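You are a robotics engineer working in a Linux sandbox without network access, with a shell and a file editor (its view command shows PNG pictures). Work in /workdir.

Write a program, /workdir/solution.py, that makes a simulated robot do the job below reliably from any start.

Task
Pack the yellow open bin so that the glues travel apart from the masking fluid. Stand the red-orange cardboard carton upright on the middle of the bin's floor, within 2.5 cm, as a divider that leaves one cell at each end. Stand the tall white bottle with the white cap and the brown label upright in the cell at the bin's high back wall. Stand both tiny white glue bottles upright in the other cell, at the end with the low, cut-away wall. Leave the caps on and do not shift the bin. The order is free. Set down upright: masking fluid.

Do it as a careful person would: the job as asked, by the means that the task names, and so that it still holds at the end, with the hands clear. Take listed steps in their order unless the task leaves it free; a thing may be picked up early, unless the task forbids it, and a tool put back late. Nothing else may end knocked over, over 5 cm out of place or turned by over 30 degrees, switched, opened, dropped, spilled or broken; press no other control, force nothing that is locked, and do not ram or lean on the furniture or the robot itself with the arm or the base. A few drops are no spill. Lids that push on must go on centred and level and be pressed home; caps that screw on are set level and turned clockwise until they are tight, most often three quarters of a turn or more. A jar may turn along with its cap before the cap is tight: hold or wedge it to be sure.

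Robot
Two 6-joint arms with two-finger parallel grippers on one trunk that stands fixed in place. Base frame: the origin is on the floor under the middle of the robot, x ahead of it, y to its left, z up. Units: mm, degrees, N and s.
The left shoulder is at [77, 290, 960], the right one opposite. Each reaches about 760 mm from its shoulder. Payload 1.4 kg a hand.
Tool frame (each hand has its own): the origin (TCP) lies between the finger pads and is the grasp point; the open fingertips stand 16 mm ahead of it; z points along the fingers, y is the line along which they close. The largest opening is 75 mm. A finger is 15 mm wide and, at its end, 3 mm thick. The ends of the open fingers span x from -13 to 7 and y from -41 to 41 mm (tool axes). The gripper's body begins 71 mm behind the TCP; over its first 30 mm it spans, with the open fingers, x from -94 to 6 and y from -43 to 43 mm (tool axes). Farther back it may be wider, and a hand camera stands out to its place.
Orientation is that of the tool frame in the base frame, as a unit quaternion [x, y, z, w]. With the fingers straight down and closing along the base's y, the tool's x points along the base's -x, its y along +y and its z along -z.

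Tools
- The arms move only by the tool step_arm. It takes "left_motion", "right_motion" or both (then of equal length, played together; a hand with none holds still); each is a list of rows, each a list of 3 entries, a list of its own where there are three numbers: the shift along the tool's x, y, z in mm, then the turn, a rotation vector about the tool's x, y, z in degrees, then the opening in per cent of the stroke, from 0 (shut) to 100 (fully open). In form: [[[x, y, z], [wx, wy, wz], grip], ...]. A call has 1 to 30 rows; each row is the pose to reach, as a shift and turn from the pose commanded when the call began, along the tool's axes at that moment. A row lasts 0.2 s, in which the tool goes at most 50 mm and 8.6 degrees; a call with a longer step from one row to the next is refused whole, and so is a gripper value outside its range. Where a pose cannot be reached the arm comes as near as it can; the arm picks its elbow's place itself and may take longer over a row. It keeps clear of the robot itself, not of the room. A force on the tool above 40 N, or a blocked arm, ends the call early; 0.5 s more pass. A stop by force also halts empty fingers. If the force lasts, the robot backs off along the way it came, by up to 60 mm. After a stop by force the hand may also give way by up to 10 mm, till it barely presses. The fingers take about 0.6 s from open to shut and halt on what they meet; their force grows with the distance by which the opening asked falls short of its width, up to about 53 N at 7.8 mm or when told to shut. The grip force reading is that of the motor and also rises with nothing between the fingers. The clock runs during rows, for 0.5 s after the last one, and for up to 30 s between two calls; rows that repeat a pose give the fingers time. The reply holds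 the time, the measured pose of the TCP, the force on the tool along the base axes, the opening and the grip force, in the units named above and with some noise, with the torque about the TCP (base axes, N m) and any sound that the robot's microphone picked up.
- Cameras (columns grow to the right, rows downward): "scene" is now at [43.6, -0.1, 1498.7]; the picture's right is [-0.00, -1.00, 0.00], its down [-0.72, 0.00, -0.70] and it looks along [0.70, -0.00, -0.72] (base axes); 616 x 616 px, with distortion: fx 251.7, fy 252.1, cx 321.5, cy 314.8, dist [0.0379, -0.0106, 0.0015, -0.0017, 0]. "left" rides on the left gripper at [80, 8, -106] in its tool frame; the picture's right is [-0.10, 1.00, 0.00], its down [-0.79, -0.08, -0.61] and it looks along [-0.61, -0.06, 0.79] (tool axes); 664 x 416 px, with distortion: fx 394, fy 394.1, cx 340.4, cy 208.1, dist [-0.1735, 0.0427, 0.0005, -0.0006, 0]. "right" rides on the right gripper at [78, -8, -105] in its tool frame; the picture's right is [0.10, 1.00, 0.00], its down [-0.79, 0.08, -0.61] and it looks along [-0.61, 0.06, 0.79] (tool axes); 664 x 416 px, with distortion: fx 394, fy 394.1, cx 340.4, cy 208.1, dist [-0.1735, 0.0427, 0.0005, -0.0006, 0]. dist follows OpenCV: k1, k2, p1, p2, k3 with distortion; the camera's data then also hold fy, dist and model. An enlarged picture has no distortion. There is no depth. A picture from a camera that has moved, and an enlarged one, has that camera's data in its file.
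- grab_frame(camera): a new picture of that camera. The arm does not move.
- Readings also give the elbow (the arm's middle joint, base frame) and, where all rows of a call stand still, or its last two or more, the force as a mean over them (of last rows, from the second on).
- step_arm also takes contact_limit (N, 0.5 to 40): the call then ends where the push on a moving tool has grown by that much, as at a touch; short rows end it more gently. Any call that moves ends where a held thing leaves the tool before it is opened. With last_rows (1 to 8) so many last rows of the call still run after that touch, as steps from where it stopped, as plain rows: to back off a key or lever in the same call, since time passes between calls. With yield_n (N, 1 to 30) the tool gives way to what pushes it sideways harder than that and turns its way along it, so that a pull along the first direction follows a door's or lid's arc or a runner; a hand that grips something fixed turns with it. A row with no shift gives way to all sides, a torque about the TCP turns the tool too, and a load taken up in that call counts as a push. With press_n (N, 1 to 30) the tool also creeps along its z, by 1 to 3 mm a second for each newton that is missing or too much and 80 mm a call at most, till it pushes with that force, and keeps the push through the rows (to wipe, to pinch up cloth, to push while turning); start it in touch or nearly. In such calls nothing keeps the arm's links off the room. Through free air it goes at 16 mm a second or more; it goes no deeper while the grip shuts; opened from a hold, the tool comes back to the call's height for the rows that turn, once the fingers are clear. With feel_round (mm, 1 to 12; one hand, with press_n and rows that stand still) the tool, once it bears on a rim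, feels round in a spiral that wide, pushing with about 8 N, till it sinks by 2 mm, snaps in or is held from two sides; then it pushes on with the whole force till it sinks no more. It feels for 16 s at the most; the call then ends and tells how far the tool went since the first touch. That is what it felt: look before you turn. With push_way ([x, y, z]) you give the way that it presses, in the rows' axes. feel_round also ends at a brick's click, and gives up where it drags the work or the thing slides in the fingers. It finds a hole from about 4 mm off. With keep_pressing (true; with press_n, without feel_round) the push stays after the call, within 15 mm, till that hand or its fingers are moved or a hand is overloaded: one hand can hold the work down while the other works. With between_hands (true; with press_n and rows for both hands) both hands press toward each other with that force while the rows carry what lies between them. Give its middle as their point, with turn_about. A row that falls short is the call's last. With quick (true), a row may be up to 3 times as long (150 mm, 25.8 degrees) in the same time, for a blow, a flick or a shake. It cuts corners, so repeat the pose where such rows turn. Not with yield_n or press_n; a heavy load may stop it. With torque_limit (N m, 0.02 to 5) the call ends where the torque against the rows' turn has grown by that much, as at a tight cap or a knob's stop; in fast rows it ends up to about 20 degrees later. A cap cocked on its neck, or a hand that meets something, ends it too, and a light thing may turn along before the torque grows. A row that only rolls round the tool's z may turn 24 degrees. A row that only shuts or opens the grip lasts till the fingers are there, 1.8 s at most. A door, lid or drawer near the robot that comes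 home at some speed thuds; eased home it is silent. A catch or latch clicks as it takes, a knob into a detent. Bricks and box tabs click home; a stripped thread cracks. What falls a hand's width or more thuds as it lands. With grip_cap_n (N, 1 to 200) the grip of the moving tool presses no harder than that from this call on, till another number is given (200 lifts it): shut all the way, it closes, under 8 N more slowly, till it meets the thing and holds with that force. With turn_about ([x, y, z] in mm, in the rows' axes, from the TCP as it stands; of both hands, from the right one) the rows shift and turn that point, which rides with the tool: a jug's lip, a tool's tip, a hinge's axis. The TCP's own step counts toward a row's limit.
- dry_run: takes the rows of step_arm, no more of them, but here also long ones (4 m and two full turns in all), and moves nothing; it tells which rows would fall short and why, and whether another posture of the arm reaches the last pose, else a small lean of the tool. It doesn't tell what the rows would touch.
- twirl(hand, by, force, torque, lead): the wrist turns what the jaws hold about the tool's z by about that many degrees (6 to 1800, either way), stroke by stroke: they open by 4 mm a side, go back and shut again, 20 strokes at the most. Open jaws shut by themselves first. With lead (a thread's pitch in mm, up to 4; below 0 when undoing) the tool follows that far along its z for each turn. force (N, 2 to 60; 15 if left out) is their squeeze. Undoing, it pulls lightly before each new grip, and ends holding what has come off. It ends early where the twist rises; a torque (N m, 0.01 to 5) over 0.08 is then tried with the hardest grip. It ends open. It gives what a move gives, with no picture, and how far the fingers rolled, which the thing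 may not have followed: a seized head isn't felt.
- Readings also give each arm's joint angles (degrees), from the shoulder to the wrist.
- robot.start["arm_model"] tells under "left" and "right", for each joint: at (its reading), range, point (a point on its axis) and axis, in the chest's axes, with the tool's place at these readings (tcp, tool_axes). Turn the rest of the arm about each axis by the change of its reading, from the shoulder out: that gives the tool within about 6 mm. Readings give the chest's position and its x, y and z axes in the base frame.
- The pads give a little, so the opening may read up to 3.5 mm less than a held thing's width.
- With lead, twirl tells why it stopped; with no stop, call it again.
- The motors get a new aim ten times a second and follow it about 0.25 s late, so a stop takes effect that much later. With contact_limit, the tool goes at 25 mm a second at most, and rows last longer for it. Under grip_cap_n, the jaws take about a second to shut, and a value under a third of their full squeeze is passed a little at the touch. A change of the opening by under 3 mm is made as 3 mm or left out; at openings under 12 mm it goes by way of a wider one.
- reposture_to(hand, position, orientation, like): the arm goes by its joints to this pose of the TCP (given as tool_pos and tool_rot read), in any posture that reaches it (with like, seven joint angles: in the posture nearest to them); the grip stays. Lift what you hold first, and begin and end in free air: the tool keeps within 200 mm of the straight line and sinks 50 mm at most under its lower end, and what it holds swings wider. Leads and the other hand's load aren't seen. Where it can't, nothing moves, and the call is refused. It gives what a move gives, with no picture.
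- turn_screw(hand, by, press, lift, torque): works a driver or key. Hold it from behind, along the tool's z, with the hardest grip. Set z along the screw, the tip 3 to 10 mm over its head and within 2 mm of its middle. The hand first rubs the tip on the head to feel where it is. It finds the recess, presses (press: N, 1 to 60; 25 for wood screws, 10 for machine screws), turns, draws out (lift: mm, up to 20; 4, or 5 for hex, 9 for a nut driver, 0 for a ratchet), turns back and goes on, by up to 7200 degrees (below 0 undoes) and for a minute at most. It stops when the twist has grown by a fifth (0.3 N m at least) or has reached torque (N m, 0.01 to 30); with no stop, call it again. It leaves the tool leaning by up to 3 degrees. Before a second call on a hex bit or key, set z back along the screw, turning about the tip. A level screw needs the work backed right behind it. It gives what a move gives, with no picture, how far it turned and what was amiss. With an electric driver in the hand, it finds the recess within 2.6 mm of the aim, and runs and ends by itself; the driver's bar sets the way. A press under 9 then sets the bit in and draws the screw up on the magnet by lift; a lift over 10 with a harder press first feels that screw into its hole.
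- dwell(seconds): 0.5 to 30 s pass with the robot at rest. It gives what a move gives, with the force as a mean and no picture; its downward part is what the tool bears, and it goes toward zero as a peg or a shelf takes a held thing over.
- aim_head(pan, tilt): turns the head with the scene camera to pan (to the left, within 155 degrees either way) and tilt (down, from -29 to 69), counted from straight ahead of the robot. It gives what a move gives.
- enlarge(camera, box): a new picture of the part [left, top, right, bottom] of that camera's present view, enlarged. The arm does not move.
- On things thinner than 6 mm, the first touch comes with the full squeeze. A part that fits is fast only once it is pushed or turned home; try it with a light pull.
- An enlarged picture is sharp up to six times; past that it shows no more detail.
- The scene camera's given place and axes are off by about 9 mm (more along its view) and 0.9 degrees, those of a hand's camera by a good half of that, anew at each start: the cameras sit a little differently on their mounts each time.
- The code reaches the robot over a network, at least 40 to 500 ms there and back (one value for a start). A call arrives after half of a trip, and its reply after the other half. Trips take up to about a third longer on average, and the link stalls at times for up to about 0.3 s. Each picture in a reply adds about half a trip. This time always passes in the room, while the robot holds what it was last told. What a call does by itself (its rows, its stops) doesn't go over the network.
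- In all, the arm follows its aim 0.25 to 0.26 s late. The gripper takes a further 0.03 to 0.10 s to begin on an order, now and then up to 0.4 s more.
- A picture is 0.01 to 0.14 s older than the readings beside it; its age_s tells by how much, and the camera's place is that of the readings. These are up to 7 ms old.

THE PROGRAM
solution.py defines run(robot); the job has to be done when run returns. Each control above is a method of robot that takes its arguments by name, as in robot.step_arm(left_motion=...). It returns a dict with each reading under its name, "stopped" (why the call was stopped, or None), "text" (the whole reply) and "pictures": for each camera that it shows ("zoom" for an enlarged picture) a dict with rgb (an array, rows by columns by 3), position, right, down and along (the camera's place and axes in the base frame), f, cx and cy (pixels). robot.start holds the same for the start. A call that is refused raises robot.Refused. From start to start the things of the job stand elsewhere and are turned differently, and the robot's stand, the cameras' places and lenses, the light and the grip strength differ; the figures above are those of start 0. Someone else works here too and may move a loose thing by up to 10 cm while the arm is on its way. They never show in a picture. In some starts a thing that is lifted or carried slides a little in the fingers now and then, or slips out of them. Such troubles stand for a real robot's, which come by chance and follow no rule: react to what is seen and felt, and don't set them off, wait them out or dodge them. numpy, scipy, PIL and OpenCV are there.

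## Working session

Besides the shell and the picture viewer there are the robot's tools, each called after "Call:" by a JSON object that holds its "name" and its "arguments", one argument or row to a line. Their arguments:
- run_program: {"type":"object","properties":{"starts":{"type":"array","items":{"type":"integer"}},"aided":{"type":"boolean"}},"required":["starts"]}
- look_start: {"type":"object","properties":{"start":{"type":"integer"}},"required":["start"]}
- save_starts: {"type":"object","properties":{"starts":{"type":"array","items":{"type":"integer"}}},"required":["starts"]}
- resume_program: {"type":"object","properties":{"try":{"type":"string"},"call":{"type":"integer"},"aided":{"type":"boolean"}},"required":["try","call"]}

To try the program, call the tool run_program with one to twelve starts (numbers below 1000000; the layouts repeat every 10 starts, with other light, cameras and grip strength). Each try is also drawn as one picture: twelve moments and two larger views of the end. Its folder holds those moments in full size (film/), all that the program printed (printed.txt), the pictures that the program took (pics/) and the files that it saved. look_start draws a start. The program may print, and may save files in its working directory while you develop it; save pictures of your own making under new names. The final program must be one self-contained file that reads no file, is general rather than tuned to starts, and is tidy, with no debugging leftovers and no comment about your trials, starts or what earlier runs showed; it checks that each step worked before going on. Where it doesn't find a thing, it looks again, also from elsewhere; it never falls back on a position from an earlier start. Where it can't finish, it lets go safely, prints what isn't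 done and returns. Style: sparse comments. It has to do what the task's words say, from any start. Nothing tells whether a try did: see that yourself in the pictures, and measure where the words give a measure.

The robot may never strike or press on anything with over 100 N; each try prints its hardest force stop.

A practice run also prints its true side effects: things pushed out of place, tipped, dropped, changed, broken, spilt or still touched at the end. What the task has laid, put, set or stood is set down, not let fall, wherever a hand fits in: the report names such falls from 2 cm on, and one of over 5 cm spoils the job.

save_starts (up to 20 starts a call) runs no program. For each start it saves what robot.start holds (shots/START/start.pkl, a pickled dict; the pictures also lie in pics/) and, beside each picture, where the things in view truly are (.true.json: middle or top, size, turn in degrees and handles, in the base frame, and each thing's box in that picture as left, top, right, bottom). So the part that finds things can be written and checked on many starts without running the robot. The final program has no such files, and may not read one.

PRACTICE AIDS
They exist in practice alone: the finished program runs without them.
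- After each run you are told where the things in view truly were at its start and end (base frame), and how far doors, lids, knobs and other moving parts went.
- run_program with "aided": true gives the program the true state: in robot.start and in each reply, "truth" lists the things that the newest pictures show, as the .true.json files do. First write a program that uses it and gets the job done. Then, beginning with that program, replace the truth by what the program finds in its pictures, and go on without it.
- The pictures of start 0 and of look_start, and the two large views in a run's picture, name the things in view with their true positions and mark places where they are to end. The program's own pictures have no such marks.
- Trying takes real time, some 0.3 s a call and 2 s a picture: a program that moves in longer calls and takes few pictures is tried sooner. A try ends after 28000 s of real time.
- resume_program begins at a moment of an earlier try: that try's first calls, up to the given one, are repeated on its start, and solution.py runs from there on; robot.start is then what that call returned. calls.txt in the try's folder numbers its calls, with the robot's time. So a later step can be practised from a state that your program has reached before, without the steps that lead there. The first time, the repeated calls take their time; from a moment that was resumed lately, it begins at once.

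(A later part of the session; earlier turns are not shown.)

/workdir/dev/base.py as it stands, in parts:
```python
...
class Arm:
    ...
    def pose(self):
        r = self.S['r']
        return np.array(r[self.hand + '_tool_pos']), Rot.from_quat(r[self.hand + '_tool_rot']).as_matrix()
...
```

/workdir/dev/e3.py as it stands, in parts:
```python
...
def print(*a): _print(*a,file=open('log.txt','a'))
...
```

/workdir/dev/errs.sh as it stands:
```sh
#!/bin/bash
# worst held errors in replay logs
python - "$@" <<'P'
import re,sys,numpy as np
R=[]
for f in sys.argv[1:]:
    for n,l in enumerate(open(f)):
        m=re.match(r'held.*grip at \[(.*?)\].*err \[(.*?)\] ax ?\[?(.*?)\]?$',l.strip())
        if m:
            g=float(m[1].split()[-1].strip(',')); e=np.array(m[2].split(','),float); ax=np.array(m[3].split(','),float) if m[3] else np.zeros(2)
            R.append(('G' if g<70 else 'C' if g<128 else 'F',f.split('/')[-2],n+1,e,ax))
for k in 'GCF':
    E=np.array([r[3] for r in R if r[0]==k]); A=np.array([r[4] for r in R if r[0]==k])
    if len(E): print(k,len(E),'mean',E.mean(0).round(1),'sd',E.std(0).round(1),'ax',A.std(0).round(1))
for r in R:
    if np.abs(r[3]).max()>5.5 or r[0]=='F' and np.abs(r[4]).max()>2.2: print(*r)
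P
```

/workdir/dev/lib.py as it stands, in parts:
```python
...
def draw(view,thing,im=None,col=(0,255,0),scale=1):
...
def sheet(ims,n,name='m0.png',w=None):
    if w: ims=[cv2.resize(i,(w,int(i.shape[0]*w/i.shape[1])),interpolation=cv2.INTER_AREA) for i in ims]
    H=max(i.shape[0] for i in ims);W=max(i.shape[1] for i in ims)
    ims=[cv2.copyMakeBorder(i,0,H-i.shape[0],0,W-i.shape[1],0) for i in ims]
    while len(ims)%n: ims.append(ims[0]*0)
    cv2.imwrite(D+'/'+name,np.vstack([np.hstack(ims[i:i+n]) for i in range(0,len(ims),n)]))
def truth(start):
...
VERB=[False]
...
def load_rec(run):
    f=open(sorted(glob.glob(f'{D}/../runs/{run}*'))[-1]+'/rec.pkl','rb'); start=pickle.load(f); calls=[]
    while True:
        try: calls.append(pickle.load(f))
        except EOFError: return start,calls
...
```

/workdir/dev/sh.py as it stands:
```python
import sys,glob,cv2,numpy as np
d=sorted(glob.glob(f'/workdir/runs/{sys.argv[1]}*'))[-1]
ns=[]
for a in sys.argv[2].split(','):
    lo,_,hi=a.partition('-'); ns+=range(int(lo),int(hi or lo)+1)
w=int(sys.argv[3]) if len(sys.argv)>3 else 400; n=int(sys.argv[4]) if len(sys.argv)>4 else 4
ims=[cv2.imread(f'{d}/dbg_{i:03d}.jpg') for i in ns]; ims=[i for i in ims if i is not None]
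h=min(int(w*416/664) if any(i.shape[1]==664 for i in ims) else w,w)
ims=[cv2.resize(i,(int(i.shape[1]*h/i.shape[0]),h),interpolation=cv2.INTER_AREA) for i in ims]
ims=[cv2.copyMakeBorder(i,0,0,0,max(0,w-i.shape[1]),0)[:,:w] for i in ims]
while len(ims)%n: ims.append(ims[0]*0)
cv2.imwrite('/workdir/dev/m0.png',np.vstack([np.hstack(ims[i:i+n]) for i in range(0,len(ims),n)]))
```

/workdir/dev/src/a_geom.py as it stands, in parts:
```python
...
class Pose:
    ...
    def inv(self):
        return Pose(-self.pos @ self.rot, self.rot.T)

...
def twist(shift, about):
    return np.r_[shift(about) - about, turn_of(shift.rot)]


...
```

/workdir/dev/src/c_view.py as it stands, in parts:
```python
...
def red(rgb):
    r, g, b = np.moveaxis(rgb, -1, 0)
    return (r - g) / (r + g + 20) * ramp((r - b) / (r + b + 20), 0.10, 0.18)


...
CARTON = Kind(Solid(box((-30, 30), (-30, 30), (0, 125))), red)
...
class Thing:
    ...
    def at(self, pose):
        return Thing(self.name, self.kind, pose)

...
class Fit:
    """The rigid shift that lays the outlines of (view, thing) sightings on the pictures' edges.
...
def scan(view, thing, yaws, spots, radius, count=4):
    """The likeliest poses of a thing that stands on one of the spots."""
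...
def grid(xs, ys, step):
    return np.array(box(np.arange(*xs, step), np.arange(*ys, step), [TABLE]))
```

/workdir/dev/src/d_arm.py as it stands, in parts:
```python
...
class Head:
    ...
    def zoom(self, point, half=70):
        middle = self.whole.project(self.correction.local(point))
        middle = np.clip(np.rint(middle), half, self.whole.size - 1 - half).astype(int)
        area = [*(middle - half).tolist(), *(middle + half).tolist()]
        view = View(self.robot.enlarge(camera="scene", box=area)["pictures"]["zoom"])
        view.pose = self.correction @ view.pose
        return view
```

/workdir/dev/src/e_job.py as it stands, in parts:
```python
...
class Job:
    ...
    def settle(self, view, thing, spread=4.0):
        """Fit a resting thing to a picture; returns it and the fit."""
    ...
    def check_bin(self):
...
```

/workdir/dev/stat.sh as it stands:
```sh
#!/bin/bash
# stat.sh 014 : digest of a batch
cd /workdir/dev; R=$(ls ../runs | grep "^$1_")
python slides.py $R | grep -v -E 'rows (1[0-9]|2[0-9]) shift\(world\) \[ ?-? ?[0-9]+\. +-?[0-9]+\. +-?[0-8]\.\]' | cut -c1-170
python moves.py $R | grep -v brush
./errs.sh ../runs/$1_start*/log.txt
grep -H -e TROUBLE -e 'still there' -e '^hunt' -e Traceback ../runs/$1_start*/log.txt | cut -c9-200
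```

Call:
{"name": "run_program", "arguments": {
  "starts": [28,29,30,31,32,33,34,35],
  "aided": true
}}

```text
start 28: the program ran to its end; ended at 211 s after 169 calls; force stops 0; side effects: none; picture: runs/016_start28/film.png
truly, at the start (base frame, mm): putty carton middle [491.0, -291.0, 802.0], turned -70.0 degrees; parts bin top [440.0, 0.0, 744.0], turned 180.0 degrees; masking fluid bottle middle [566.0, -161.0, 842.0], turned 2.0 degrees; glue bottle middle [408.0, 174.0, 762.0], turned -90.0 degrees; glue bottle middle [434.0, 234.0, 762.0], turned -90.0 degrees; lid middle [408.0, 174.0, 784.0], turned -90.0 degrees; lid middle [434.0, 234.0, 784.0], turned -90.0 degrees; parts bin middle [440.0, 0.0, 802.0], turned 180.0 degrees; cool button middle [523.0, 144.0, 770.0], slid to -0.0 (shut 0.0, open 3.0); preheat button middle [526.0, 168.0, 770.0], slid to -0.0 (shut 0.0, open 3.0); print button middle [528.0, 192.0, 770.0], slid to -0.0 (shut 0.0, open 3.0); hex driver middle [485.0, 314.0, 750.0], turned 54.0 degrees; print head middle [647.0, 231.0, 1011.0], slid to -0.0 (shut -90.0, open 30.0); lid middle [566.0, -161.0, 930.0], turned 2.0 degrees; light bar switch middle [562.0, 354.0, 765.0], turned to 12.0 degrees (shut -12.0, open 12.0); left rear truck wheel middle [404.0, 469.0, 793.0], turned to 0.0 degrees (shut 0.0, open 360.0)
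truly, at the end (base frame, mm): putty carton middle [439.0, 6.0, 806.0], turned -89.0 degrees; masking fluid bottle middle [443.0, -63.0, 846.0], turned 88.0 degrees; glue bottle middle [427.0, 87.0, 766.0], turned 169.0 degrees; glue bottle middle [448.0, 55.0, 766.0], turned -169.0 degrees; left rear truck wheel middle [404.0, 469.0, 793.0], turned to 0.0 degrees (shut 0.0, open 360.0); truck body shell middle [500.0, 617.0, 892.0], turned -90.0 degrees; battery pack middle [478.0, 610.0, 834.0], turned -90.0 degrees; hex driver middle [485.0, 314.0, 750.0], turned 54.0 degrees; truck power switch middle [557.0, 588.0, 837.0], turned to -12.0 degrees (shut -12.0, open 12.0); print head middle [647.0, 231.0, 1011.0], slid to -0.0 (shut -90.0, open 30.0); lid middle [443.0, -63.0, 934.0], turned 88.0 degrees; model truck middle [500.0, 641.0, 834.0], turned -90.0 degrees; right rear truck wheel middle [596.0, 469.0, 793.0], turned to 0.0 degrees (shut 0.0, open 360.0)
truly, parts that move: cool button slides from 0 (shut) to 3 (open) mm: -0 at the start, -0 to -0 on the way, -0 at the end; preheat button slides from 0 (shut) to 3 (open) mm: -0 at the start, -0 to -0 on the way, -0 at the end; print button slides from 0 (shut) to 3 (open) mm: -0 at the start, -0 to -0 on the way, -0 at the end; print head slides from -90 (shut) to 30 (open) mm: -0 at the start, -0 to -0 on the way, -0 at the end; light bar switch turns from -12 (shut) to 12 (open) degrees: 12 at the start, 12 to 12 on the way, 12 at the end; left rear truck wheel turns from 0 (shut) to 360 (open) degrees: 0 at the start, 0 to 0 on the way, 0 at the end; long nose pliers handle turns from -4 (shut) to 24 (open) degrees: 0 at the start, 0 to 0 on the way, 0 at the end; right rear truck wheel turns from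 0 (shut) to 360 (open) degrees: 0 at the start, 0 to 0 on the way, 0 at the end
the bin is packed

start 29: the program ran to its end; ended at 213 s after 163 calls; force stops 0; side effects: none; picture: runs/016_start29/film.png
truly, at the start (base frame, mm): putty carton middle [432.0, -231.0, 802.0], turned 8.0 degrees; parts bin top [397.0, 45.0, 744.0], turned -176.0 degrees; masking fluid bottle middle [487.0, -156.0, 842.0], turned -89.0 degrees; glue bottle middle [358.0, 224.0, 762.0], turned -90.0 degrees; glue bottle middle [384.0, 284.0, 762.0], turned -90.0 degrees; lid middle [358.0, 224.0, 784.0], turned -90.0 degrees; lid middle [487.0, -156.0, 930.0], turned -89.0 degrees; lid middle [384.0, 284.0, 784.0], turned -90.0 degrees; parts bin middle [397.0, 45.0, 802.0], turned -176.0 degrees; cool button middle [473.0, 194.0, 770.0], slid to -0.0 (shut 0.0, open 3.0); preheat button middle [476.0, 218.0, 770.0], slid to -0.0 (shut 0.0, open 3.0); print button middle [478.0, 242.0, 770.0], slid to -0.0 (shut 0.0, open 3.0); printer power switch middle [485.0, 156.0, 765.0], turned to 12.0 degrees (shut -12.0, open 12.0); hex driver middle [435.0, 364.0, 750.0], turned 54.0 degrees; cordless drill middle [625.0, -101.0, 870.0], turned -123.0 degrees; pleated test print middle [638.0, 262.0, 913.0], turned -89.0 degrees
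truly, at the end (base frame, mm): putty carton middle [395.0, 50.0, 806.0], turned 5.0 degrees; masking fluid bottle middle [409.0, -21.0, 846.0], turned -27.0 degrees; glue bottle middle [378.0, 129.0, 766.0], turned 173.0 degrees; glue bottle middle [401.0, 101.0, 766.0], turned -164.0 degrees; left rear truck wheel middle [354.0, 519.0, 793.0], turned to 0.0 degrees (shut 0.0, open 360.0); truck body shell middle [450.0, 667.0, 892.0], turned -90.0 degrees; print head middle [597.0, 281.0, 1011.0], slid to -0.0 (shut -90.0, open 30.0); hex driver middle [435.0, 364.0, 750.0], turned 54.0 degrees; battery pack middle [428.0, 660.0, 834.0], turned -90.0 degrees; long nose pliers middle [376.0, 583.0, 744.0], turned -90.0 degrees; printer gantry middle [657.0, 342.0, 1022.0], slid to -0.0 (shut -158.0, open 60.0); filament tube middle [656.0, 296.0, 1077.0]; light bar switch middle [512.0, 404.0, 765.0], turned to 12.0 degrees (shut -12.0, open 12.0); truck power switch middle [507.0, 638.0, 837.0], turned to -12.0 degrees (shut -12.0, open 12.0); head cable middle [658.0, 283.0, 1080.0]; right rear truck wheel middle [546.0, 519.0, 793.0], turned to 0.0 degrees (shut 0.0, open 360.0)
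truly, parts that move: cool button slides from 0 (shut) to 3 (open) mm: -0 at the start, -0 to -0 on the way, -0 at the end; preheat button slides from 0 (shut) to 3 (open) mm: -0 at the start, -0 to -0 on the way, -0 at the end; print button slides from 0 (shut) to 3 (open) mm: -0 at the start, -0 to -0 on the way, -0 at the end; printer power switch turns from -12 (shut) to 12 (open) degrees: 12 at the start, 12 to 12 on the way, 12 at the end; left rear truck wheel turns from 0 (shut) to 360 (open) degrees: 0 at the start, 0 to 0 on the way, 0 at the end; drill chuck turns from 0 (shut) to 360 (open) degrees: -0 at the start, -0 to -0 on the way, -0 at the end; printer gantry slides from -158 (shut) to 60 (open) mm: -0 at the start, -0 to -0 on the way, -0 at the end; print head slides from -90 (shut) to 30 (open) mm: -0 at the start, -0 to -0 on the way, -0 at the end
the bin is packed

start 30: the program ran to its end; ended at 212 s after 169 calls; force stops 0; side effects: none; picture: runs/016_start30/film.png
truly, at the start (base frame, mm): putty carton middle [429.0, -310.0, 802.0], turned -17.0 degrees; parts bin top [440.0, -50.0, 744.0], turned 180.0 degrees; masking fluid bottle middle [533.0, -225.0, 842.0], turned -96.0 degrees; glue bottle middle [408.0, 124.0, 762.0], turned -90.0 degrees; glue bottle middle [434.0, 184.0, 762.0], turned -90.0 degrees; lid middle [533.0, -225.0, 930.0], turned -96.0 degrees; lid middle [408.0, 124.0, 784.0], turned -90.0 degrees; lid middle [434.0, 184.0, 784.0], turned -90.0 degrees; parts bin middle [440.0, -50.0, 802.0], turned 180.0 degrees; hex driver middle [485.0, 264.0, 750.0], turned 54.0 degrees; preheat button middle [526.0, 118.0, 770.0], slid to -0.0 (shut 0.0, open 3.0); cool button middle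 [523.0, 94.0, 770.0], slid to -0.0 (shut 0.0, open 3.0); print button middle [528.0, 142.0, 770.0], slid to -0.0 (shut 0.0, open 3.0); printer power switch middle [535.0, 56.0, 765.0], turned to 12.0 degrees (shut -12.0, open 12.0); cordless drill middle [675.0, -201.0, 870.0], turned -123.0 degrees; drill trigger middle [687.0, -183.0, 888.0], slid to -0.0 (shut 0.0, open 8.0)
truly, at the end (base frame, mm): putty carton middle [443.0, -43.0, 806.0], turned 0.0 degrees; masking fluid bottle middle [445.0, -113.0, 846.0], turned -47.0 degrees; glue bottle middle [427.0, 37.0, 766.0], turned 169.0 degrees; glue bottle middle [449.0, 5.0, 766.0], turned -166.0 degrees; left rear truck wheel middle [404.0, 419.0, 793.0], turned to 0.0 degrees (shut 0.0, open 360.0); truck body shell middle [500.0, 567.0, 892.0], turned -90.0 degrees; battery pack middle [478.0, 560.0, 834.0], turned -90.0 degrees; lid middle [445.0, -113.0, 934.0], turned -47.0 degrees; truck power switch middle [557.0, 538.0, 837.0], turned to -12.0 degrees (shut -12.0, open 12.0); model truck middle [500.0, 591.0, 834.0], turned -90.0 degrees; hex driver middle [485.0, 264.0, 750.0], turned 54.0 degrees; print head middle [647.0, 181.0, 1011.0], slid to -0.0 (shut -90.0, open 30.0); right rear truck wheel middle [596.0, 419.0, 793.0], turned to 0.0 degrees (shut 0.0, open 360.0); fine paint brush middle [552.0, 408.0, 743.0], turned -119.0 degrees; light bar switch middle [562.0, 304.0, 765.0], turned to 12.0 degrees (shut -12.0, open 12.0)
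truly, parts that move: preheat button slides from 0 (shut) to 3 (open) mm: -0 at the start, -0 to -0 on the way, -0 at the end; cool button slides from 0 (shut) to 3 (open) mm: -0 at the start, -0 to -0 on the way, -0 at the end; print button slides from 0 (shut) to 3 (open) mm: -0 at the start, -0 to -0 on the way, -0 at the end; printer power switch turns from -12 (shut) to 12 (open) degrees: 12 at the start, 12 to 12 on the way, 12 at the end; drill trigger slides from 0 (shut) to 8 (open) mm: -0 at the start, -0 to -0 on the way, -0 at the end; left rear truck wheel turns from 0 (shut) to 360 (open) degrees: 0 at the start, 0 to 0 on the way, 0 at the end; drill chuck turns from 0 (shut) to 360 (open) degrees: -0 at the start, -0 to -0 on the way, -0 at the end; right rear truck wheel turns from 0 (shut) to 360 (open) degrees: 0 at the start, 0 to 0 on the way, 0 at the end
the bin is packed

start 31: the program ran to its end; ended at 228 s after 172 calls; force stops 0; side effects: none; picture: runs/016_start31/film.png
truly, at the start (base frame, mm): putty carton middle [433.0, -232.0, 802.0], turned -117.0 degrees; parts bin top [440.0, -50.0, 744.0], turned 180.0 degrees; masking fluid bottle middle [557.0, -257.0, 842.0], turned 89.0 degrees; glue bottle middle [408.0, 124.0, 762.0], turned -90.0 degrees; lid middle [408.0, 124.0, 784.0], turned -90.0 degrees; parts bin middle [440.0, -50.0, 802.0], turned 180.0 degrees; cool button middle [523.0, 94.0, 770.0], slid to -0.0 (shut 0.0, open 3.0); preheat button middle [526.0, 118.0, 770.0], slid to -0.0 (shut 0.0, open 3.0); print button middle [528.0, 142.0, 770.0], slid to -0.0 (shut 0.0, open 3.0); hex driver middle [485.0, 264.0, 750.0], turned 54.0 degrees; lid middle [557.0, -257.0, 930.0],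 turned 89.0 degrees; print head middle [647.0, 181.0, 1011.0], slid to -0.0 (shut -90.0, open 30.0); left rear truck wheel middle [404.0, 419.0, 793.0], turned to 0.0 degrees (shut 0.0, open 360.0); light bar switch middle [562.0, 304.0, 765.0], turned to 12.0 degrees (shut -12.0, open 12.0); pleated test print middle [688.0, 162.0, 913.0], turned -89.0 degrees
truly, at the end (base frame, mm): putty carton middle [442.0, -42.0, 806.0], turned -180.0 degrees; masking fluid bottle middle [448.0, -111.0, 846.0], turned 153.0 degrees; glue bottle middle [429.0, 37.0, 766.0], turned 171.0 degrees; glue bottle middle [449.0, 6.0, 766.0], turned -172.0 degrees; left rear truck wheel middle [404.0, 419.0, 793.0], turned to 0.0 degrees (shut 0.0, open 360.0); truck body shell middle [500.0, 567.0, 892.0], turned -90.0 degrees; battery pack middle [478.0, 560.0, 834.0], turned -90.0 degrees; lid middle [448.0, -111.0, 934.0], turned 153.0 degrees; long nose pliers middle [426.0, 483.0, 744.0], turned -90.0 degrees; truck power switch middle [557.0, 538.0, 837.0], turned to -12.0 degrees (shut -12.0, open 12.0); model truck middle [500.0, 591.0, 834.0], turned -90.0 degrees; hex driver middle [485.0, 264.0, 750.0], turned 54.0 degrees
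truly, parts that move: cool button slides from 0 (shut) to 3 (open) mm: -0 at the start, -0 to -0 on the way, -0 at the end; preheat button slides from 0 (shut) to 3 (open) mm: -0 at the start, -0 to -0 on the way, -0 at the end; print button slides from 0 (shut) to 3 (open) mm: -0 at the start, -0 to -0 on the way, -0 at the end; print head slides from -90 (shut) to 30 (open) mm: -0 at the start, -0 to -0 on the way, -0 at the end; left rear truck wheel turns from 0 (shut) to 360 (open) degrees: 0 at the start, 0 to 0 on the way, 0 at the end; light bar switch turns from -12 (shut) to 12 (open) degrees: 12 at the start, 12 to 12 on the way, 12 at the end; right rear truck wheel turns from 0 (shut) to 360 (open) degrees: 0 at the start, 0 to 0 on the way, 0 at the end; truck power switch turns from -12 (shut) to 12 (open) degrees: -12 at the start, -12 to -12 on the way, -12 at the end
the bin is packed

start 32: the program ran to its end; ended at 315 s after 217 calls; force stops 0; side effects: none; picture: runs/016_start32/film.png
truly, at the start (base frame, mm): putty carton middle [403.0, -349.0, 802.0], turned -119.0 degrees; parts bin top [390.0, -50.0, 744.0], turned 180.0 degrees; masking fluid bottle middle [516.0, -155.0, 842.0], turned -90.0 degrees; glue bottle middle [358.0, 124.0, 762.0], turned -90.0 degrees; glue bottle middle [384.0, 184.0, 762.0], turned -90.0 degrees; lid middle [358.0, 124.0, 784.0], turned -90.0 degrees; lid middle [384.0, 184.0, 784.0], turned -90.0 degrees; parts bin middle [390.0, -50.0, 802.0], turned 180.0 degrees; cool button middle [473.0, 94.0, 770.0], slid to -0.0 (shut 0.0, open 3.0); preheat button middle [476.0, 118.0, 770.0], slid to -0.0 (shut 0.0, open 3.0); print button middle [478.0, 142.0, 770.0], slid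 to -0.0 (shut 0.0, open 3.0); hex driver middle [435.0, 264.0, 750.0], turned 54.0 degrees; print head middle [597.0, 181.0, 1011.0], slid to -0.0 (shut -90.0, open 30.0); lid middle [516.0, -155.0, 930.0], turned -90.0 degrees; pleated test print middle [638.0, 162.0, 913.0], turned -89.0 degrees; print bed middle [630.0, 166.0, 826.0], slid to 0.0 (shut -30.0, open 110.0)
truly, at the end (base frame, mm): putty carton middle [386.0, -43.0, 806.0], turned -90.0 degrees; parts bin top [386.0, -51.0, 744.0], turned 180.0 degrees; masking fluid bottle middle [391.0, -110.0, 846.0], turned -53.0 degrees; glue bottle middle [373.0, 36.0, 766.0], turned 171.0 degrees; glue bottle middle [397.0, 2.0, 766.0], turned -173.0 degrees; truck body shell middle [450.0, 567.0, 892.0], turned -90.0 degrees; left rear truck wheel middle [354.0, 419.0, 793.0], turned to 0.0 degrees (shut 0.0, open 360.0); battery pack middle [428.0, 560.0, 834.0], turned -90.0 degrees; lid middle [391.0, -110.0, 934.0], turned -53.0 degrees; truck power switch middle [507.0, 538.0, 837.0], turned to -12.0 degrees (shut -12.0, open 12.0); model truck middle [450.0, 591.0, 834.0], turned -90.0 degrees; right rear truck wheel middle [546.0, 419.0, 793.0], turned to 0.0 degrees (shut 0.0, open 360.0); hex driver middle [435.0, 264.0, 750.0], turned 54.0 degrees; print head middle [597.0, 181.0, 1011.0], slid to -0.0 (shut -90.0, open 30.0); fine paint brush middle [502.0, 408.0, 743.0], turned -119.0 degrees; light bar switch middle [512.0, 304.0, 765.0], turned to 12.0 degrees (shut -12.0, open 12.0)
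truly, parts that move: cool button slides from 0 (shut) to 3 (open) mm: -0 at the start, -0 to -0 on the way, -0 at the end; preheat button slides from 0 (shut) to 3 (open) mm: -0 at the start, -0 to -0 on the way, -0 at the end; print button slides from 0 (shut) to 3 (open) mm: -0 at the start, -0 to -0 on the way, -0 at the end; print head slides from -90 (shut) to 30 (open) mm: -0 at the start, -0 to -0 on the way, -0 at the end; print bed slides from -30 (shut) to 110 (open) mm: 0 at the start, 0 to 0 on the way, 0 at the end; left rear truck wheel turns from 0 (shut) to 360 (open) degrees: 0 at the start, 0 to 0 on the way, 0 at the end; long nose pliers handle turns from -4 (shut) to 24 (open) degrees: 0 at the start, 0 to 0 on the way, 0 at the end; right rear truck wheel turns from 0 (shut) to 360 (open) degrees: 0 at the start, 0 to 0 on the way, 0 at the end
the right arm was stopped: stopped in row 4 (right hand): the held thing left the tool; the commanded pose is now the measured one
the right arm was stopped: stopped in row 3 (right hand): the arm was blocked; the commanded pose is now the measured one
the bin is packed

start 33: the program ran to its end; ended at 253 s after 175 calls; force stops 0; side effects: none; picture: runs/016_start33/film.png
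truly, at the start (base frame, mm): putty carton middle [496.0, -180.0, 802.0], turned 17.0 degrees; parts bin top [432.0, 76.0, 744.0], turned -180.0 degrees; masking fluid bottle middle [566.0, -55.0, 842.0], turned -90.0 degrees; glue bottle middle [408.0, 224.0, 762.0], turned -90.0 degrees; glue bottle middle [434.0, 284.0, 762.0], turned -90.0 degrees; lid middle [408.0, 224.0, 784.0], turned -90.0 degrees; lid middle [434.0, 284.0, 784.0], turned -90.0 degrees; parts bin middle [432.0, 76.0, 802.0], turned -180.0 degrees; cool button middle [523.0, 194.0, 770.0], slid to -0.0 (shut 0.0, open 3.0); preheat button middle [526.0, 218.0, 770.0], slid to -0.0 (shut 0.0, open 3.0); print button middle [528.0, 242.0, 770.0], slid to -0.0 (shut 0.0, open 3.0); hex driver middle [485.0, 364.0, 750.0], turned 54.0 degrees; print head middle [647.0, 281.0, 1011.0], slid to -0.0 (shut -90.0, open 30.0); lid middle [566.0, -55.0, 930.0], turned -90.0 degrees; needle file middle [571.0, 58.0, 745.0], turned 96.0 degrees; left rear truck wheel middle [404.0, 519.0, 793.0], turned to 0.0 degrees (shut 0.0, open 360.0)
truly, at the end (base frame, mm): putty carton middle [427.0, 81.0, 806.0], turned 2.0 degrees; masking fluid bottle middle [438.0, 15.0, 846.0], turned -31.0 degrees; glue bottle middle [419.0, 163.0, 766.0], turned 98.0 degrees; glue bottle middle [443.0, 138.0, 766.0], turned -172.0 degrees; left rear truck wheel middle [404.0, 519.0, 793.0], turned to 0.0 degrees (shut 0.0, open 360.0); truck body shell middle [500.0, 667.0, 892.0], turned -90.0 degrees; battery pack middle [478.0, 660.0, 834.0], turned -90.0 degrees; long nose pliers middle [426.0, 583.0, 744.0], turned -90.0 degrees; hex driver middle [485.0, 364.0, 750.0], turned 54.0 degrees; print head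 middle [647.0, 281.0, 1011.0], slid to -0.0 (shut -90.0, open 30.0); lid middle [419.0, 163.0, 788.0], turned 98.0 degrees; truck power switch middle [557.0, 638.0, 837.0], turned to -12.0 degrees (shut -12.0, open 12.0); light bar switch middle [562.0, 404.0, 765.0], turned to 12.0 degrees (shut -12.0, open 12.0)
truly, parts that move: cool button slides from 0 (shut) to 3 (open) mm: -0 at the start, -0 to -0 on the way, -0 at the end; preheat button slides from 0 (shut) to 3 (open) mm: -0 at the start, -0 to -0 on the way, -0 at the end; print button slides from 0 (shut) to 3 (open) mm: -0 at the start, -0 to -0 on the way, -0 at the end; print head slides from -90 (shut) to 30 (open) mm: -0 at the start, -0 to -0 on the way, -0 at the end; left rear truck wheel turns from 0 (shut) to 360 (open) degrees: 0 at the start, 0 to 0 on the way, 0 at the end; light bar switch turns from -12 (shut) to 12 (open) degrees: 12 at the start, 12 to 12 on the way, 12 at the end; printer gantry slides from -158 (shut) to 60 (open) mm: -0 at the start, -0 to -0 on the way, -0 at the end; truck power switch turns from -12 (shut) to 12 (open) degrees: -12 at the start, -12 to -12 on the way, -12 at the end
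the bin is packed

start 34: the program ran to its end; ended at 376 s after 249 calls; force stops 0; side effects: none; picture: runs/016_start34/film.png
truly, at the start (base frame, mm): putty carton middle [517.0, -239.0, 802.0], turned -105.0 degrees; parts bin top [440.0, 0.0, 744.0], turned 180.0 degrees; masking fluid bottle middle [559.0, -123.0, 842.0], turned -2.0 degrees; glue bottle middle [408.0, 174.0, 762.0], turned -90.0 degrees; glue bottle middle [434.0, 234.0, 762.0], turned -90.0 degrees; lid middle [408.0, 174.0, 784.0], turned -90.0 degrees; lid middle [434.0, 234.0, 784.0], turned -90.0 degrees; parts bin middle [440.0, 0.0, 802.0], turned 180.0 degrees; cool button middle [523.0, 144.0, 770.0], slid to -0.0 (shut 0.0, open 3.0); preheat button middle [526.0, 168.0, 770.0], slid to -0.0 (shut 0.0, open 3.0); print button middle [528.0, 192.0, 770.0], slid to -0.0 (shut 0.0, open 3.0); hex driver middle [485.0, 314.0, 750.0], turned 54.0 degrees; print head middle [647.0, 231.0, 1011.0], slid to -0.0 (shut -90.0, open 30.0); needle file middle [571.0, 8.0, 745.0], turned 96.0 degrees; left rear truck wheel middle [404.0, 469.0, 793.0], turned to 0.0 degrees (shut 0.0, open 360.0); lid middle [559.0, -123.0, 930.0], turned -2.0 degrees
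truly, at the end (base frame, mm): putty carton middle [439.0, 5.0, 806.0], turned -90.0 degrees; masking fluid bottle middle [441.0, -63.0, 846.0], turned 47.0 degrees; glue bottle middle [425.0, 90.0, 766.0], turned 173.0 degrees; glue bottle middle [454.0, 58.0, 766.0], turned -172.0 degrees; left rear truck wheel middle [404.0, 469.0, 793.0], turned to 0.0 degrees (shut 0.0, open 360.0); truck body shell middle [500.0, 617.0, 892.0], turned -90.0 degrees; battery pack middle [478.0, 610.0, 834.0], turned -90.0 degrees; long nose pliers middle [426.0, 533.0, 744.0], turned -90.0 degrees; hex driver middle [485.0, 314.0, 750.0], turned 54.0 degrees; truck power switch middle [557.0, 588.0, 837.0], turned to -12.0 degrees (shut -12.0, open 12.0); lid middle [441.0, -63.0, 934.0], turned 47.0 degrees; print head middle [647.0, 231.0, 1011.0], slid to -0.0 (shut -90.0, open 30.0); model truck middle [500.0, 641.0, 834.0], turned -90.0 degrees; light bar switch middle [562.0, 354.0, 765.0], turned to 12.0 degrees (shut -12.0, open 12.0); right rear truck wheel middle [596.0, 469.0, 793.0], turned to 0.0 degrees (shut 0.0, open 360.0); fine paint brush middle [552.0, 458.0, 743.0], turned -119.0 degrees
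truly, parts that move: cool button slides from 0 (shut) to 3 (open) mm: -0 at the start, -0 to -0 on the way, -0 at the end; preheat button slides from 0 (shut) to 3 (open) mm: -0 at the start, -0 to -0 on the way, -0 at the end; print button slides from 0 (shut) to 3 (open) mm: -0 at the start, -0 to -0 on the way, -0 at the end; print head slides from -90 (shut) to 30 (open) mm: -0 at the start, -0 to -0 on the way, -0 at the end; left rear truck wheel turns from 0 (shut) to 360 (open) degrees: 0 at the start, 0 to 0 on the way, 0 at the end; long nose pliers handle turns from -4 (shut) to 24 (open) degrees: 0 at the start, 0 to 0 on the way, 0 at the end; light bar switch turns from -12 (shut) to 12 (open) degrees: 12 at the start, 12 to 12 on the way, 12 at the end; truck power switch turns from -12 (shut) to 12 (open) degrees: -12 at the start, -12 to -12 on the way, -12 at the end
the bin is packed

start 35: the program ran to its end; ended at 250 s after 175 calls; force stops 0; side effects: none; picture: runs/016_start35/film.png
truly, at the start (base frame, mm): putty carton middle [489.0, -226.0, 802.0], turned -1.0 degrees; masking fluid bottle middle [606.0, -214.0, 842.0], turned 156.0 degrees; glue bottle middle [458.0, 174.0, 762.0], turned -90.0 degrees; lid middle [458.0, 174.0, 784.0], turned -90.0 degrees; parts bin middle [476.0, -4.0, 802.0], turned -178.0 degrees; cool button middle [573.0, 144.0, 770.0], slid to -0.0 (shut 0.0, open 3.0); preheat button middle [576.0, 168.0, 770.0], slid to -0.0 (shut 0.0, open 3.0); print button middle [578.0, 192.0, 770.0], slid to -0.0 (shut 0.0, open 3.0); hex driver middle [535.0, 314.0, 750.0], turned 54.0 degrees; print head middle [697.0, 231.0, 1011.0], slid to -0.0 (shut -90.0, open 30.0); left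 rear truck wheel middle [454.0, 469.0, 793.0], turned to 0.0 degrees (shut 0.0, open 360.0); lid middle [606.0, -214.0, 930.0], turned 156.0 degrees; light bar switch middle [612.0, 354.0, 765.0], turned to 12.0 degrees (shut -12.0, open 12.0); pleated test print middle [738.0, 212.0, 913.0], turned -89.0 degrees; print bed middle [730.0, 216.0, 826.0], slid to 0.0 (shut -30.0, open 110.0)
truly, at the end (base frame, mm): putty carton middle [475.0, 1.0, 806.0], turned 2.0 degrees; masking fluid bottle middle [480.0, -67.0, 846.0], turned -139.0 degrees; glue bottle middle [461.0, 81.0, 766.0], turned 172.0 degrees; glue bottle middle [482.0, 54.0, 766.0], turned -165.0 degrees; left rear truck wheel middle [454.0, 469.0, 793.0], turned to 0.0 degrees (shut 0.0, open 360.0); truck body shell middle [550.0, 617.0, 892.0], turned -90.0 degrees; long nose pliers middle [476.0, 533.0, 744.0], turned -90.0 degrees; battery pack middle [528.0, 610.0, 834.0], turned -90.0 degrees; hex driver middle [535.0, 314.0, 750.0], turned 54.0 degrees; lid middle [480.0, -67.0, 934.0], turned -139.0 degrees
truly, parts that move: cool button slides from 0 (shut) to 3 (open) mm: -0 at the start, -0 to -0 on the way, -0 at the end; preheat button slides from 0 (shut) to 3 (open) mm: -0 at the start, -0 to -0 on the way, -0 at the end; print button slides from 0 (shut) to 3 (open) mm: -0 at the start, -0 to -0 on the way, -0 at the end; print head slides from -90 (shut) to 30 (open) mm: -0 at the start, -0 to -0 on the way, -0 at the end; left rear truck wheel turns from 0 (shut) to 360 (open) degrees: 0 at the start, 0 to 0 on the way, 0 at the end; light bar switch turns from -12 (shut) to 12 (open) degrees: 12 at the start, 12 to 12 on the way, 12 at the end; print bed slides from -30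 (shut) to 110 (open) mm: 0 at the start, 0 to 0 on the way, 0 at the end; long nose pliers handle turns from -4 (shut) to 24 (open) degrees: 0 at the start, 0 to 0 on the way, 0 at the end
the bin is packed
```

```bash
cd /workdir/dev && ./stat.sh 016 2>&1 | head -60; grep -n TROUBLE ../runs/016_start32/log.txt
```

```text
016_start28 151 masking fluid bottle rows 7 shift(world) [ 0. -1. -5.] tool [ 5. -0.  1.] tilt 1 1 foot 66.0 w 54.3
016_start32 144 stopped in row 4 (right hand): the held thing left the tool; the commanded pose is now the z 934.3
016_start32 144 masking fluid bottle rows 4 shift(world) [-16.  -4. -68.] tool [69.  3. 12.] tilt 0 2 foot 0.0 w 27.2
016_start32 148 masking fluid bottle rows 5 shift(world) [ 1. -2.  2.] tool [-2. -2. -2.] tilt 9 4 foot -1.0 w 26.8
016_start32 151 stopped in row 3 (right hand): the arm was blocked; the commanded pose is now the measured z 935.7
016_start32 193 masking fluid bottle rows 9 shift(world) [ 3.  3. -4.] tool [ 2. -3.  5.] tilt 0 2 foot 177.0 w 54.8
016_start31 5 glue bottle moved 65.4 to [434. 184. 762.] tilt 0 tool [ 281. -420. 1103.]
016_start32 146 glue bottle moved 3.0 to [373.  36. 766.] tilt 0 tool [ 527. -144.  966.]
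016_start32 146 parts bin moved 3.2 to [387. -51. 802.] tilt 0 tool [ 527. -144.  966.]
016_start32 147 glue bottle moved 3.0 to [397.   2. 766.] tilt 0 tool [ 523. -157.  957.]
016_start32 154 masking fluid bottle moved 11.8 to [ 531. -165.  842.] tilt 1 tool [ 559. -140.  933.]
016_start35 5 glue bottle moved 65.4 to [484. 234. 762.] tilt 0 tool [ 279. -420. 1100.]
G 71 mean [0.6 1.  1.5] sd [1.2 1.1 1. ] ax [1.2 1.3]
C 47 mean [ 0.7  2.5 -0.2] sd [1.3 1.8 1.3] ax [0. 0.]
F 45 mean [ 0.   0.  -1.6] sd [1.  1.3 1.5] ax [0.3 0.4]
016_start32/log.txt:still there second glue [-0.03, -0.08, 0.0] 0.71 [1.0]
016_start32/log.txt:TROUBLE the right arm was stopped: stopped in row 4 (right hand): the held thing left the tool; the commanded pose is now the measured one
016_start32/log.txt:TROUBLE the right arm was stopped: stopped in row 3 (right hand): the arm was blocked; the commanded pose is now the measured one
016_start33/log.txt:still there first glue [-0.62, -0.13, 0.0] 0.63 [0.29]
016_start34/log.txt:hunt carton [(0.73, [520.0, -242.0, 740.0]), (0.72, [521.0, -245.0, 740.0]), (0.72, [521.0, -243.0, 740.0]), (0.72, [519.0, -242.0, 740.0]), (0.72, [521.0, -243.0, 740.0]),
016_start34/log.txt:hunt carton [(0.74, [520.0, -244.0, 740.0]), (0.73, [519.0, -242.0, 740.0]), (0.73, [519.0, -241.0, 740.0]), (0.72, [520.0, -243.0, 740.0]), (0.72, [520.0, -242.0, 740.0]),
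016_start34/log.txt:hunt carton [(0.74, [520.0, -243.0, 740.0]), (0.74, [519.0, -243.0, 740.0]), (0.74, [520.0, -241.0, 740.0]), (0.74, [520.0, -242.0, 740.0]), (0.74, [519.0, -242.0, 740.0]),
303:TROUBLE the right arm was stopped: stopped in row 4 (right hand): the held thing left the tool; the commanded pose is now the measured one
312:TROUBLE the right arm was stopped: stopped in row 3 (right hand): the arm was blocked; the commanded pose is now the measured one
```

```bash
cd /workdir && n=$(grep -n TROUBLE runs/016_start32/log.txt | head -1 | cut -d: -f1); sed -n "$((n-22)),$((n+30))p" runs/016_start32/log.txt | cut -c1-230 | grep -v "^look"
```

```text
sight [0.01, 0.07, 0.0] 0.76 [0.58]
PIC 36
right 4 to [ 470.2 -200.4  910.1] miss [-0.7  2.   0.1  0.2  0.3 -0.1] F [-7.6 -0.5  0.5] w 74.8 None 200.7
sight [-0.31, -0.11, 0.0] 0.82 [0.6]
PIC 37
right 6 to [ 528.7 -165.8  879.7] miss [-0.5  3.4  2.6  0.1  0.2 -0. ] F [-7.4 -1.4  1.7] w 74.8 None 204.5
right 1 to [ 531.3 -166.3  878.8] miss [ 2.2  3.   1.6  0.3 -0.6  0.1] F [-2.  -0.6  2.7] w 74.8 None 205.5
right 1 to [ 531.1 -167.3  878.6] miss [ 2.   2.   1.4  0.2 -0.6  0.2] F [ 4.   0.8 -1.7] w 74.8 None 206.4
right 1 to [ 529.9 -169.5  876.5] miss [0.77, -0.16, -0.67, -0.05, -0.23, -0.16] F [ 3.8  0.5 -2. ] w 74.8 None 207.4
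sight [-0.31, -0.12, 0.0] 0.85 [0.47]
PIC 38
right 1 to [ 526.6 -170.8  872.8] miss [-2.5 -1.4 -4.  -0.3  1.  -0.2] F [ 3.6  1.  -1.8] w 74.8 None 209.2
right 1 to [ 527.8 -169.3  875.1] miss [-1.2  0.1 -1.8 -0.1  0.4  0.1] F [ 3.4  0.9 -0.7] w 74.8 None 210.1
right 1 to [ 529.1 -169.6  876.9] miss [0.06, -0.16, -0.1, -0.2, -0.06, -0.05] F [ 1.4  1.2 -2.3] w 74.8 None 211.1
right 2 to [ 529.2 -169.7  877. ] miss [0.1, -0.1, 0.2, 0.12, -0.07, 0.04] F [ 4.   2.  -0.9] w 55.0 None 212.2
right 6 to [ 529.6 -168.7  878.1] miss [0.5, 1.0, 1.0, 0.13, -0.3, 0.16] F [ 4.4  0.3 -4.4] w 55.2 None 214.4
right 4 to [ 544.4 -163.3  949.5] miss [15.   5.2 36.1  1.7 -6.8  0.9] F [-0.2, -0.3, 0.6] w 27.2 stopped in row 4 (right hand): the held thing left the tool; the commanded pose is now the measured one 216.9
TROUBLE the right arm was stopped: stopped in row 4 (right hand): the held thing left the tool; the commanded pose is now the measured one
route 0.0 [[561.0, -160.0, 835.0], [530.0, 86.0, 835.0], [528.0, -170.0, 835.0]]
right 4 to [ 546.9 -163.4  970.9] miss [ 1.5 -0.5  0.7  0.1 -0.6 -0. ] F [-0.4  0.2 -7.4] w 27.2 None 218.6
right 26 to [ 533.7 -158.5  980.2] miss [ 3.9  0.4  8.8  0.3 -1.7 -0.1] F [ 4.1  1.9 -4.5] w 26.8 None 224.6
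right 1 to [ 529.6 -171.3  970.8] miss [-0.4 -2.5 -0.1 -0.4  0.1  0.1] F [ 3.6  1.6 -2.6] w 26.8 None 225.5
right 5 to [ 539.2 -165.5  950. ] miss [10.2  3.5 33.   1.5 -4.8  0.1] F [-1.6 -0.8  5. ] w 26.8 None 227.3
right 3 to [ 542.6 -163.2  949.5] miss [13.9  5.8 32.3  2.2 -6.3  0.4] F [-3.1 -1.4  6.4] w 26.8 None 228.6
right 3 to [ 543.8 -163.1  948.3] miss [15.1  6.  31.1  2.1 -6.4  0.6] F [-5.4 -1.3  9.4] w 26.8 None 230.2
right 3 to [ 544.6 -162.7  950.9] miss [16.1  6.4 33.6  2.9 -7.2  0.7] F [-0.7  0.1  1.8] w 26.8 stopped in row 3 (right hand): the arm was blocked; the commanded pose is now the measured one 232.0
TROUBLE the right arm was stopped: stopped in row 3 (right hand): the arm was blocked; the commanded pose is now the measured one
right 20 to [ 564.4 -154.8  952.7] miss [ 21.1   8.2  58.6   3.4 -10.2   0.7] F [-2.7  0.9  7.7] w 26.8 None 237.9
touch [43.7 15.9 82.5] 18.64 TRUE mid [-104.0, -151.0, 104.0] tilt 5 err [-16.6, 21.3, -75.2] ax [10.9, -19.1]
right 7 to [ 564.  -154.4  953.5] miss [-0.3, 0.4, 0.8, 0.22, -0.1, 0.14] F [1.2 0.5 1. ] w 26.8 None 240.1
down [ 604.6 -139.6  823.5] 18.82 TRUE mid [-104.0, -151.0, 104.0] tilt 5 err [-17.1, 21.1, -76.0] ax [11.1, -19.2]
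right 2 to [ 562.  -155.5  949. ] miss [-2.2 -1.2 -4.4 -0.5  0.7 -0.2] F [ 1.7  0.4 -1.2] w 75.0 None 241.2
exit 0.0 [ 0.  0. 70.  0.  0.  0.]
right 5 to [ 498.7 -194.5  960.8] miss [-0.6 -1.9  1.9 -0.7  0.3 -0.2] F [ 4.4  1.6 -2.2] w 75.0 None 243.0
right 3 to [ 494.1 -193.8 1034.7] miss [-5.  -1.2  5.6 -0.3 -0.9  0.3] F [-1.1  0.6 -2.7] w 75.0 None 244.4
right 2 to [ 474.7 -191.1 1039.2] miss [ 0.7  1.5  9.8  0.  -1.2  0.2] F [ 5.  -0.8  0.6] w 75.0 None 245.5
right 12 to [ 277.5 -421.2 1096.3] miss [-3.4 -1.7 -2.4  0.4  0.1 -0. ] F [-0.7  2.7 -3.8] w 75.0 None 248.7
bin [398.3 -63.4 740. ] 89.32 0.81
recheck first glue [385.6  23.  744. ] [-2.9 -0.1  0. ] 0.73 [0.92]
recheck second glue [409.7 -11.1 744. ] [-3.  -0.5  0. ] 0.68 [1.0]
recheck carton [399.1 -56.4 744. ] [-3.6 -0.5  0. ] 0.73 [0.8]
recheck masking fluid [ 605.5 -139.3  740. ] [0.88, 0.28, 0.0] 0.23 [1.0]
search masking fluid [(0.78, [545.0, -178.0, 740.0]), (0.65, [545.0, -178.0, 740.0])]
closer [(0.77, [545.0, -178.0, 740.0]), (0.77, [545.0, -178.0, 740.0])]
PIC 39
PIC 40
PIC 41
option right 116.0 1.33 29.32
```

```bash
cd /workdir/dev && grep -n "carton\|^closer\|^bin" ../runs/016_start34/log.txt | cut -c1-200 | head -30; grep -n "PIC" ../runs/016_start34/log.txt | head -4; python sh.py 016_start34 1-3 560 3
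```

```text
5:bin 0.66
6:bin [444.1  -1.6 740. ] 89.9 0.72
7:search carton []
8:closer []
10:closer [(0.77, [565.0, -126.0, 740.0]), (0.78, [565.0, -126.0, 740.0]), (0.53, [549.0, -122.0, 740.0])]
12:closer [(0.77, [412.0, 172.0, 740.0]), (0.78, [412.0, 172.0, 740.0]), (0.72, [438.0, 232.0, 740.0])]
14:closer [(0.72, [438.0, 232.0, 740.0]), (0.55, [423.0, 223.0, 740.0]), (0.52, [392.0, 165.0, 740.0])]
46:search carton [(0.91, [520.0, -242.0, 740.0]), (0.91, [519.0, -242.0, 740.0]), (0.89, [521.0, -243.0, 740.0]), (0.89, [520.0, -242.0, 740.0])]
47:hunt carton [(0.73, [520.0, -242.0, 740.0]), (0.72, [521.0, -245.0, 740.0]), (0.72, [521.0, -243.0, 740.0]), (0.72, [519.0, -242.0, 740.0]), (0.72, [521.0, -243.0, 740.0]), (0.71, [519.0, -242.0, 7
123:bin [444.2  -1.6 740. ] 89.87 0.73
126:recheck carton [ 520.4 -244.7  740. ] [ 0.9 -2.9  0. ] 0.48 [1.0]
128:search carton []
129:closer []
157:search carton [(0.9, [519.0, -242.0, 740.0]), (0.89, [520.0, -243.0, 740.0]), (0.89, [521.0, -243.0, 740.0]), (0.87, [519.0, -242.0, 740.0])]
158:hunt carton [(0.74, [520.0, -244.0, 740.0]), (0.73, [519.0, -242.0, 740.0]), (0.73, [519.0, -241.0, 740.0]), (0.72, [520.0, -243.0, 740.0]), (0.72, [520.0, -242.0, 740.0]), (0.72, [519.0, -242.0, 
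218:bin [444.2  -1.6 740. ] 89.89 0.72
221:recheck carton [ 520.6 -244.9  740. ] [0.59, -0.91, 0.0] 0.47 [1.0]
223:search carton []
224:closer []
250:search carton [(0.91, [519.0, -242.0, 740.0]), (0.89, [520.0, -242.0, 740.0]), (0.89, [520.0, -243.0, 740.0]), (0.87, [519.0, -242.0, 740.0])]
251:hunt carton [(0.74, [520.0, -243.0, 740.0]), (0.74, [519.0, -243.0, 740.0]), (0.74, [520.0, -241.0, 740.0]), (0.74, [520.0, -242.0, 740.0]), (0.74, [519.0, -242.0, 740.0]), (0.74, [520.0, -244.0, 
341:bin [444.2  -1.5 740. ] 89.88 0.72
344:recheck carton [443.3   3.6 744. ] [-3.9 -0.8  0. ] 0.87 [0.7]
438:bin [444.2  -1.6 740. ] 89.88 0.71
441:recheck carton [443.3   3.6 744. ] [0.01, -0.04, 0.0] 0.89 [0.7]
15:PIC 1
16:PIC 2
17:PIC 3
21:PIC 4
```

View /workdir/dev/m0.png

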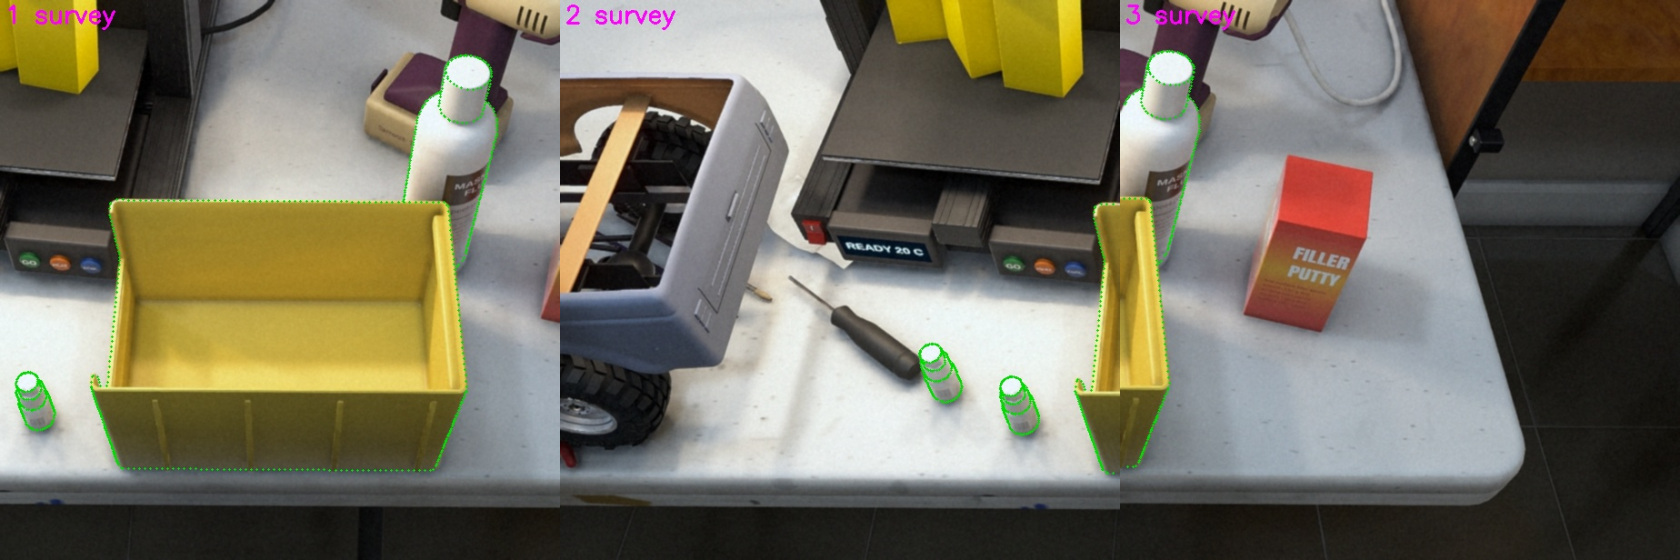

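```bash
cd /workdir/dev && sed -n 40,60p lib.py; cat > t21.py <<'EOF'
from lib import *
st,calls=load_rec(sys.argv[1])
class R:
    def __init__(s): s.start=st; s.i=[i for i,c in enumerate(calls) if c[0]=='aim_head'][0]
    def __getattr__(s,name):
        def call(**kw):
            c=calls[s.i]; s.i+=1; assert c[0]==name; return c[2]
        return call
VERB[0]=True
j=Job(R()); j.check_bin(); print('corr',twist(j.head.correction,j.bin.middle))
views=[j.zoom(j.bin.pose.pos+[50,y,60]) for y in (0,310,-310)]
v=views[2]; T=truth(34); c=Thing('carton',CARTON,j.bin.pose@T['bin'].inv()@T['carton'])
print(c.pose.pos,c.pose.yaw)
s,f=j.settle(v,c); print(s.pose.pos,s.pose.yaw,f.support)
f2=Fit([(v,c)],c.middle,[10,10,10,3,3,5],12); print(twist(f2.shift,c.middle),f2.support)
spots = grid(j.bin.pose.pos[0] + np.array([-130, 290]), j.bin.pose.pos[1] + np.array([-580, 580]), 6)
for g in scan(v,c,range(0,90,10),spots,3): print(g.pose.pos,g.pose.yaw,j.settle(v,g)[1].support)
a=draw(v,s,scale=2)[250:900,200:700]; b=draw(v,c.at(f2.shift@c.pose),scale=2)[250:900,200:700]
m=cv2.cvtColor(np.uint8(np.clip(red(v.rgb)*600,0,255)),cv2.COLOR_GRAY2BGR); m=cv2.resize(m,None,fx=2,fy=2)[250:900,200:700]
print(v.rgb.shape)
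sheet([a,b,m],3)
EOF
python t21.py 016_start34
```

```text
def load_rec(run):
    f=open(sorted(glob.glob(f'{D}/../runs/{run}*'))[-1]+'/rec.pkl','rb'); start=pickle.load(f); calls=[]
    while True:
        try: calls.append(pickle.load(f))
        except EOFError: return start,calls
def err(*a): return ''
def hook(*a): pass
bin 0.6623915550932357
bin [444.2  -1.8 740. ] 89.80055306496193 0.7266568573445007
corr [ 1.   0.7 13.1 -0.5  0.7  0. ]
[ 520.4 -241.1  740. ] -105.19944693503805
[ 520.8 -242.9  740. ] -105.05644372330232 0.6058449744753962
[  7.   -7.6 -10.2  -1.    2.1  -3.3] 0.6079291668842495
[ 518.2 -245.8  740. ] 70.0 0.46236570290166396
[ 542.2 -257.8  740. ] 70.0 0.27128444038964905
[ 698.2 -395.8  740. ] 59.99999999999999 0.37394681142491254
[ 716.2 -407.8  740. ] 59.99999999999999 0.4030940053786785
(616, 616, 3)
```

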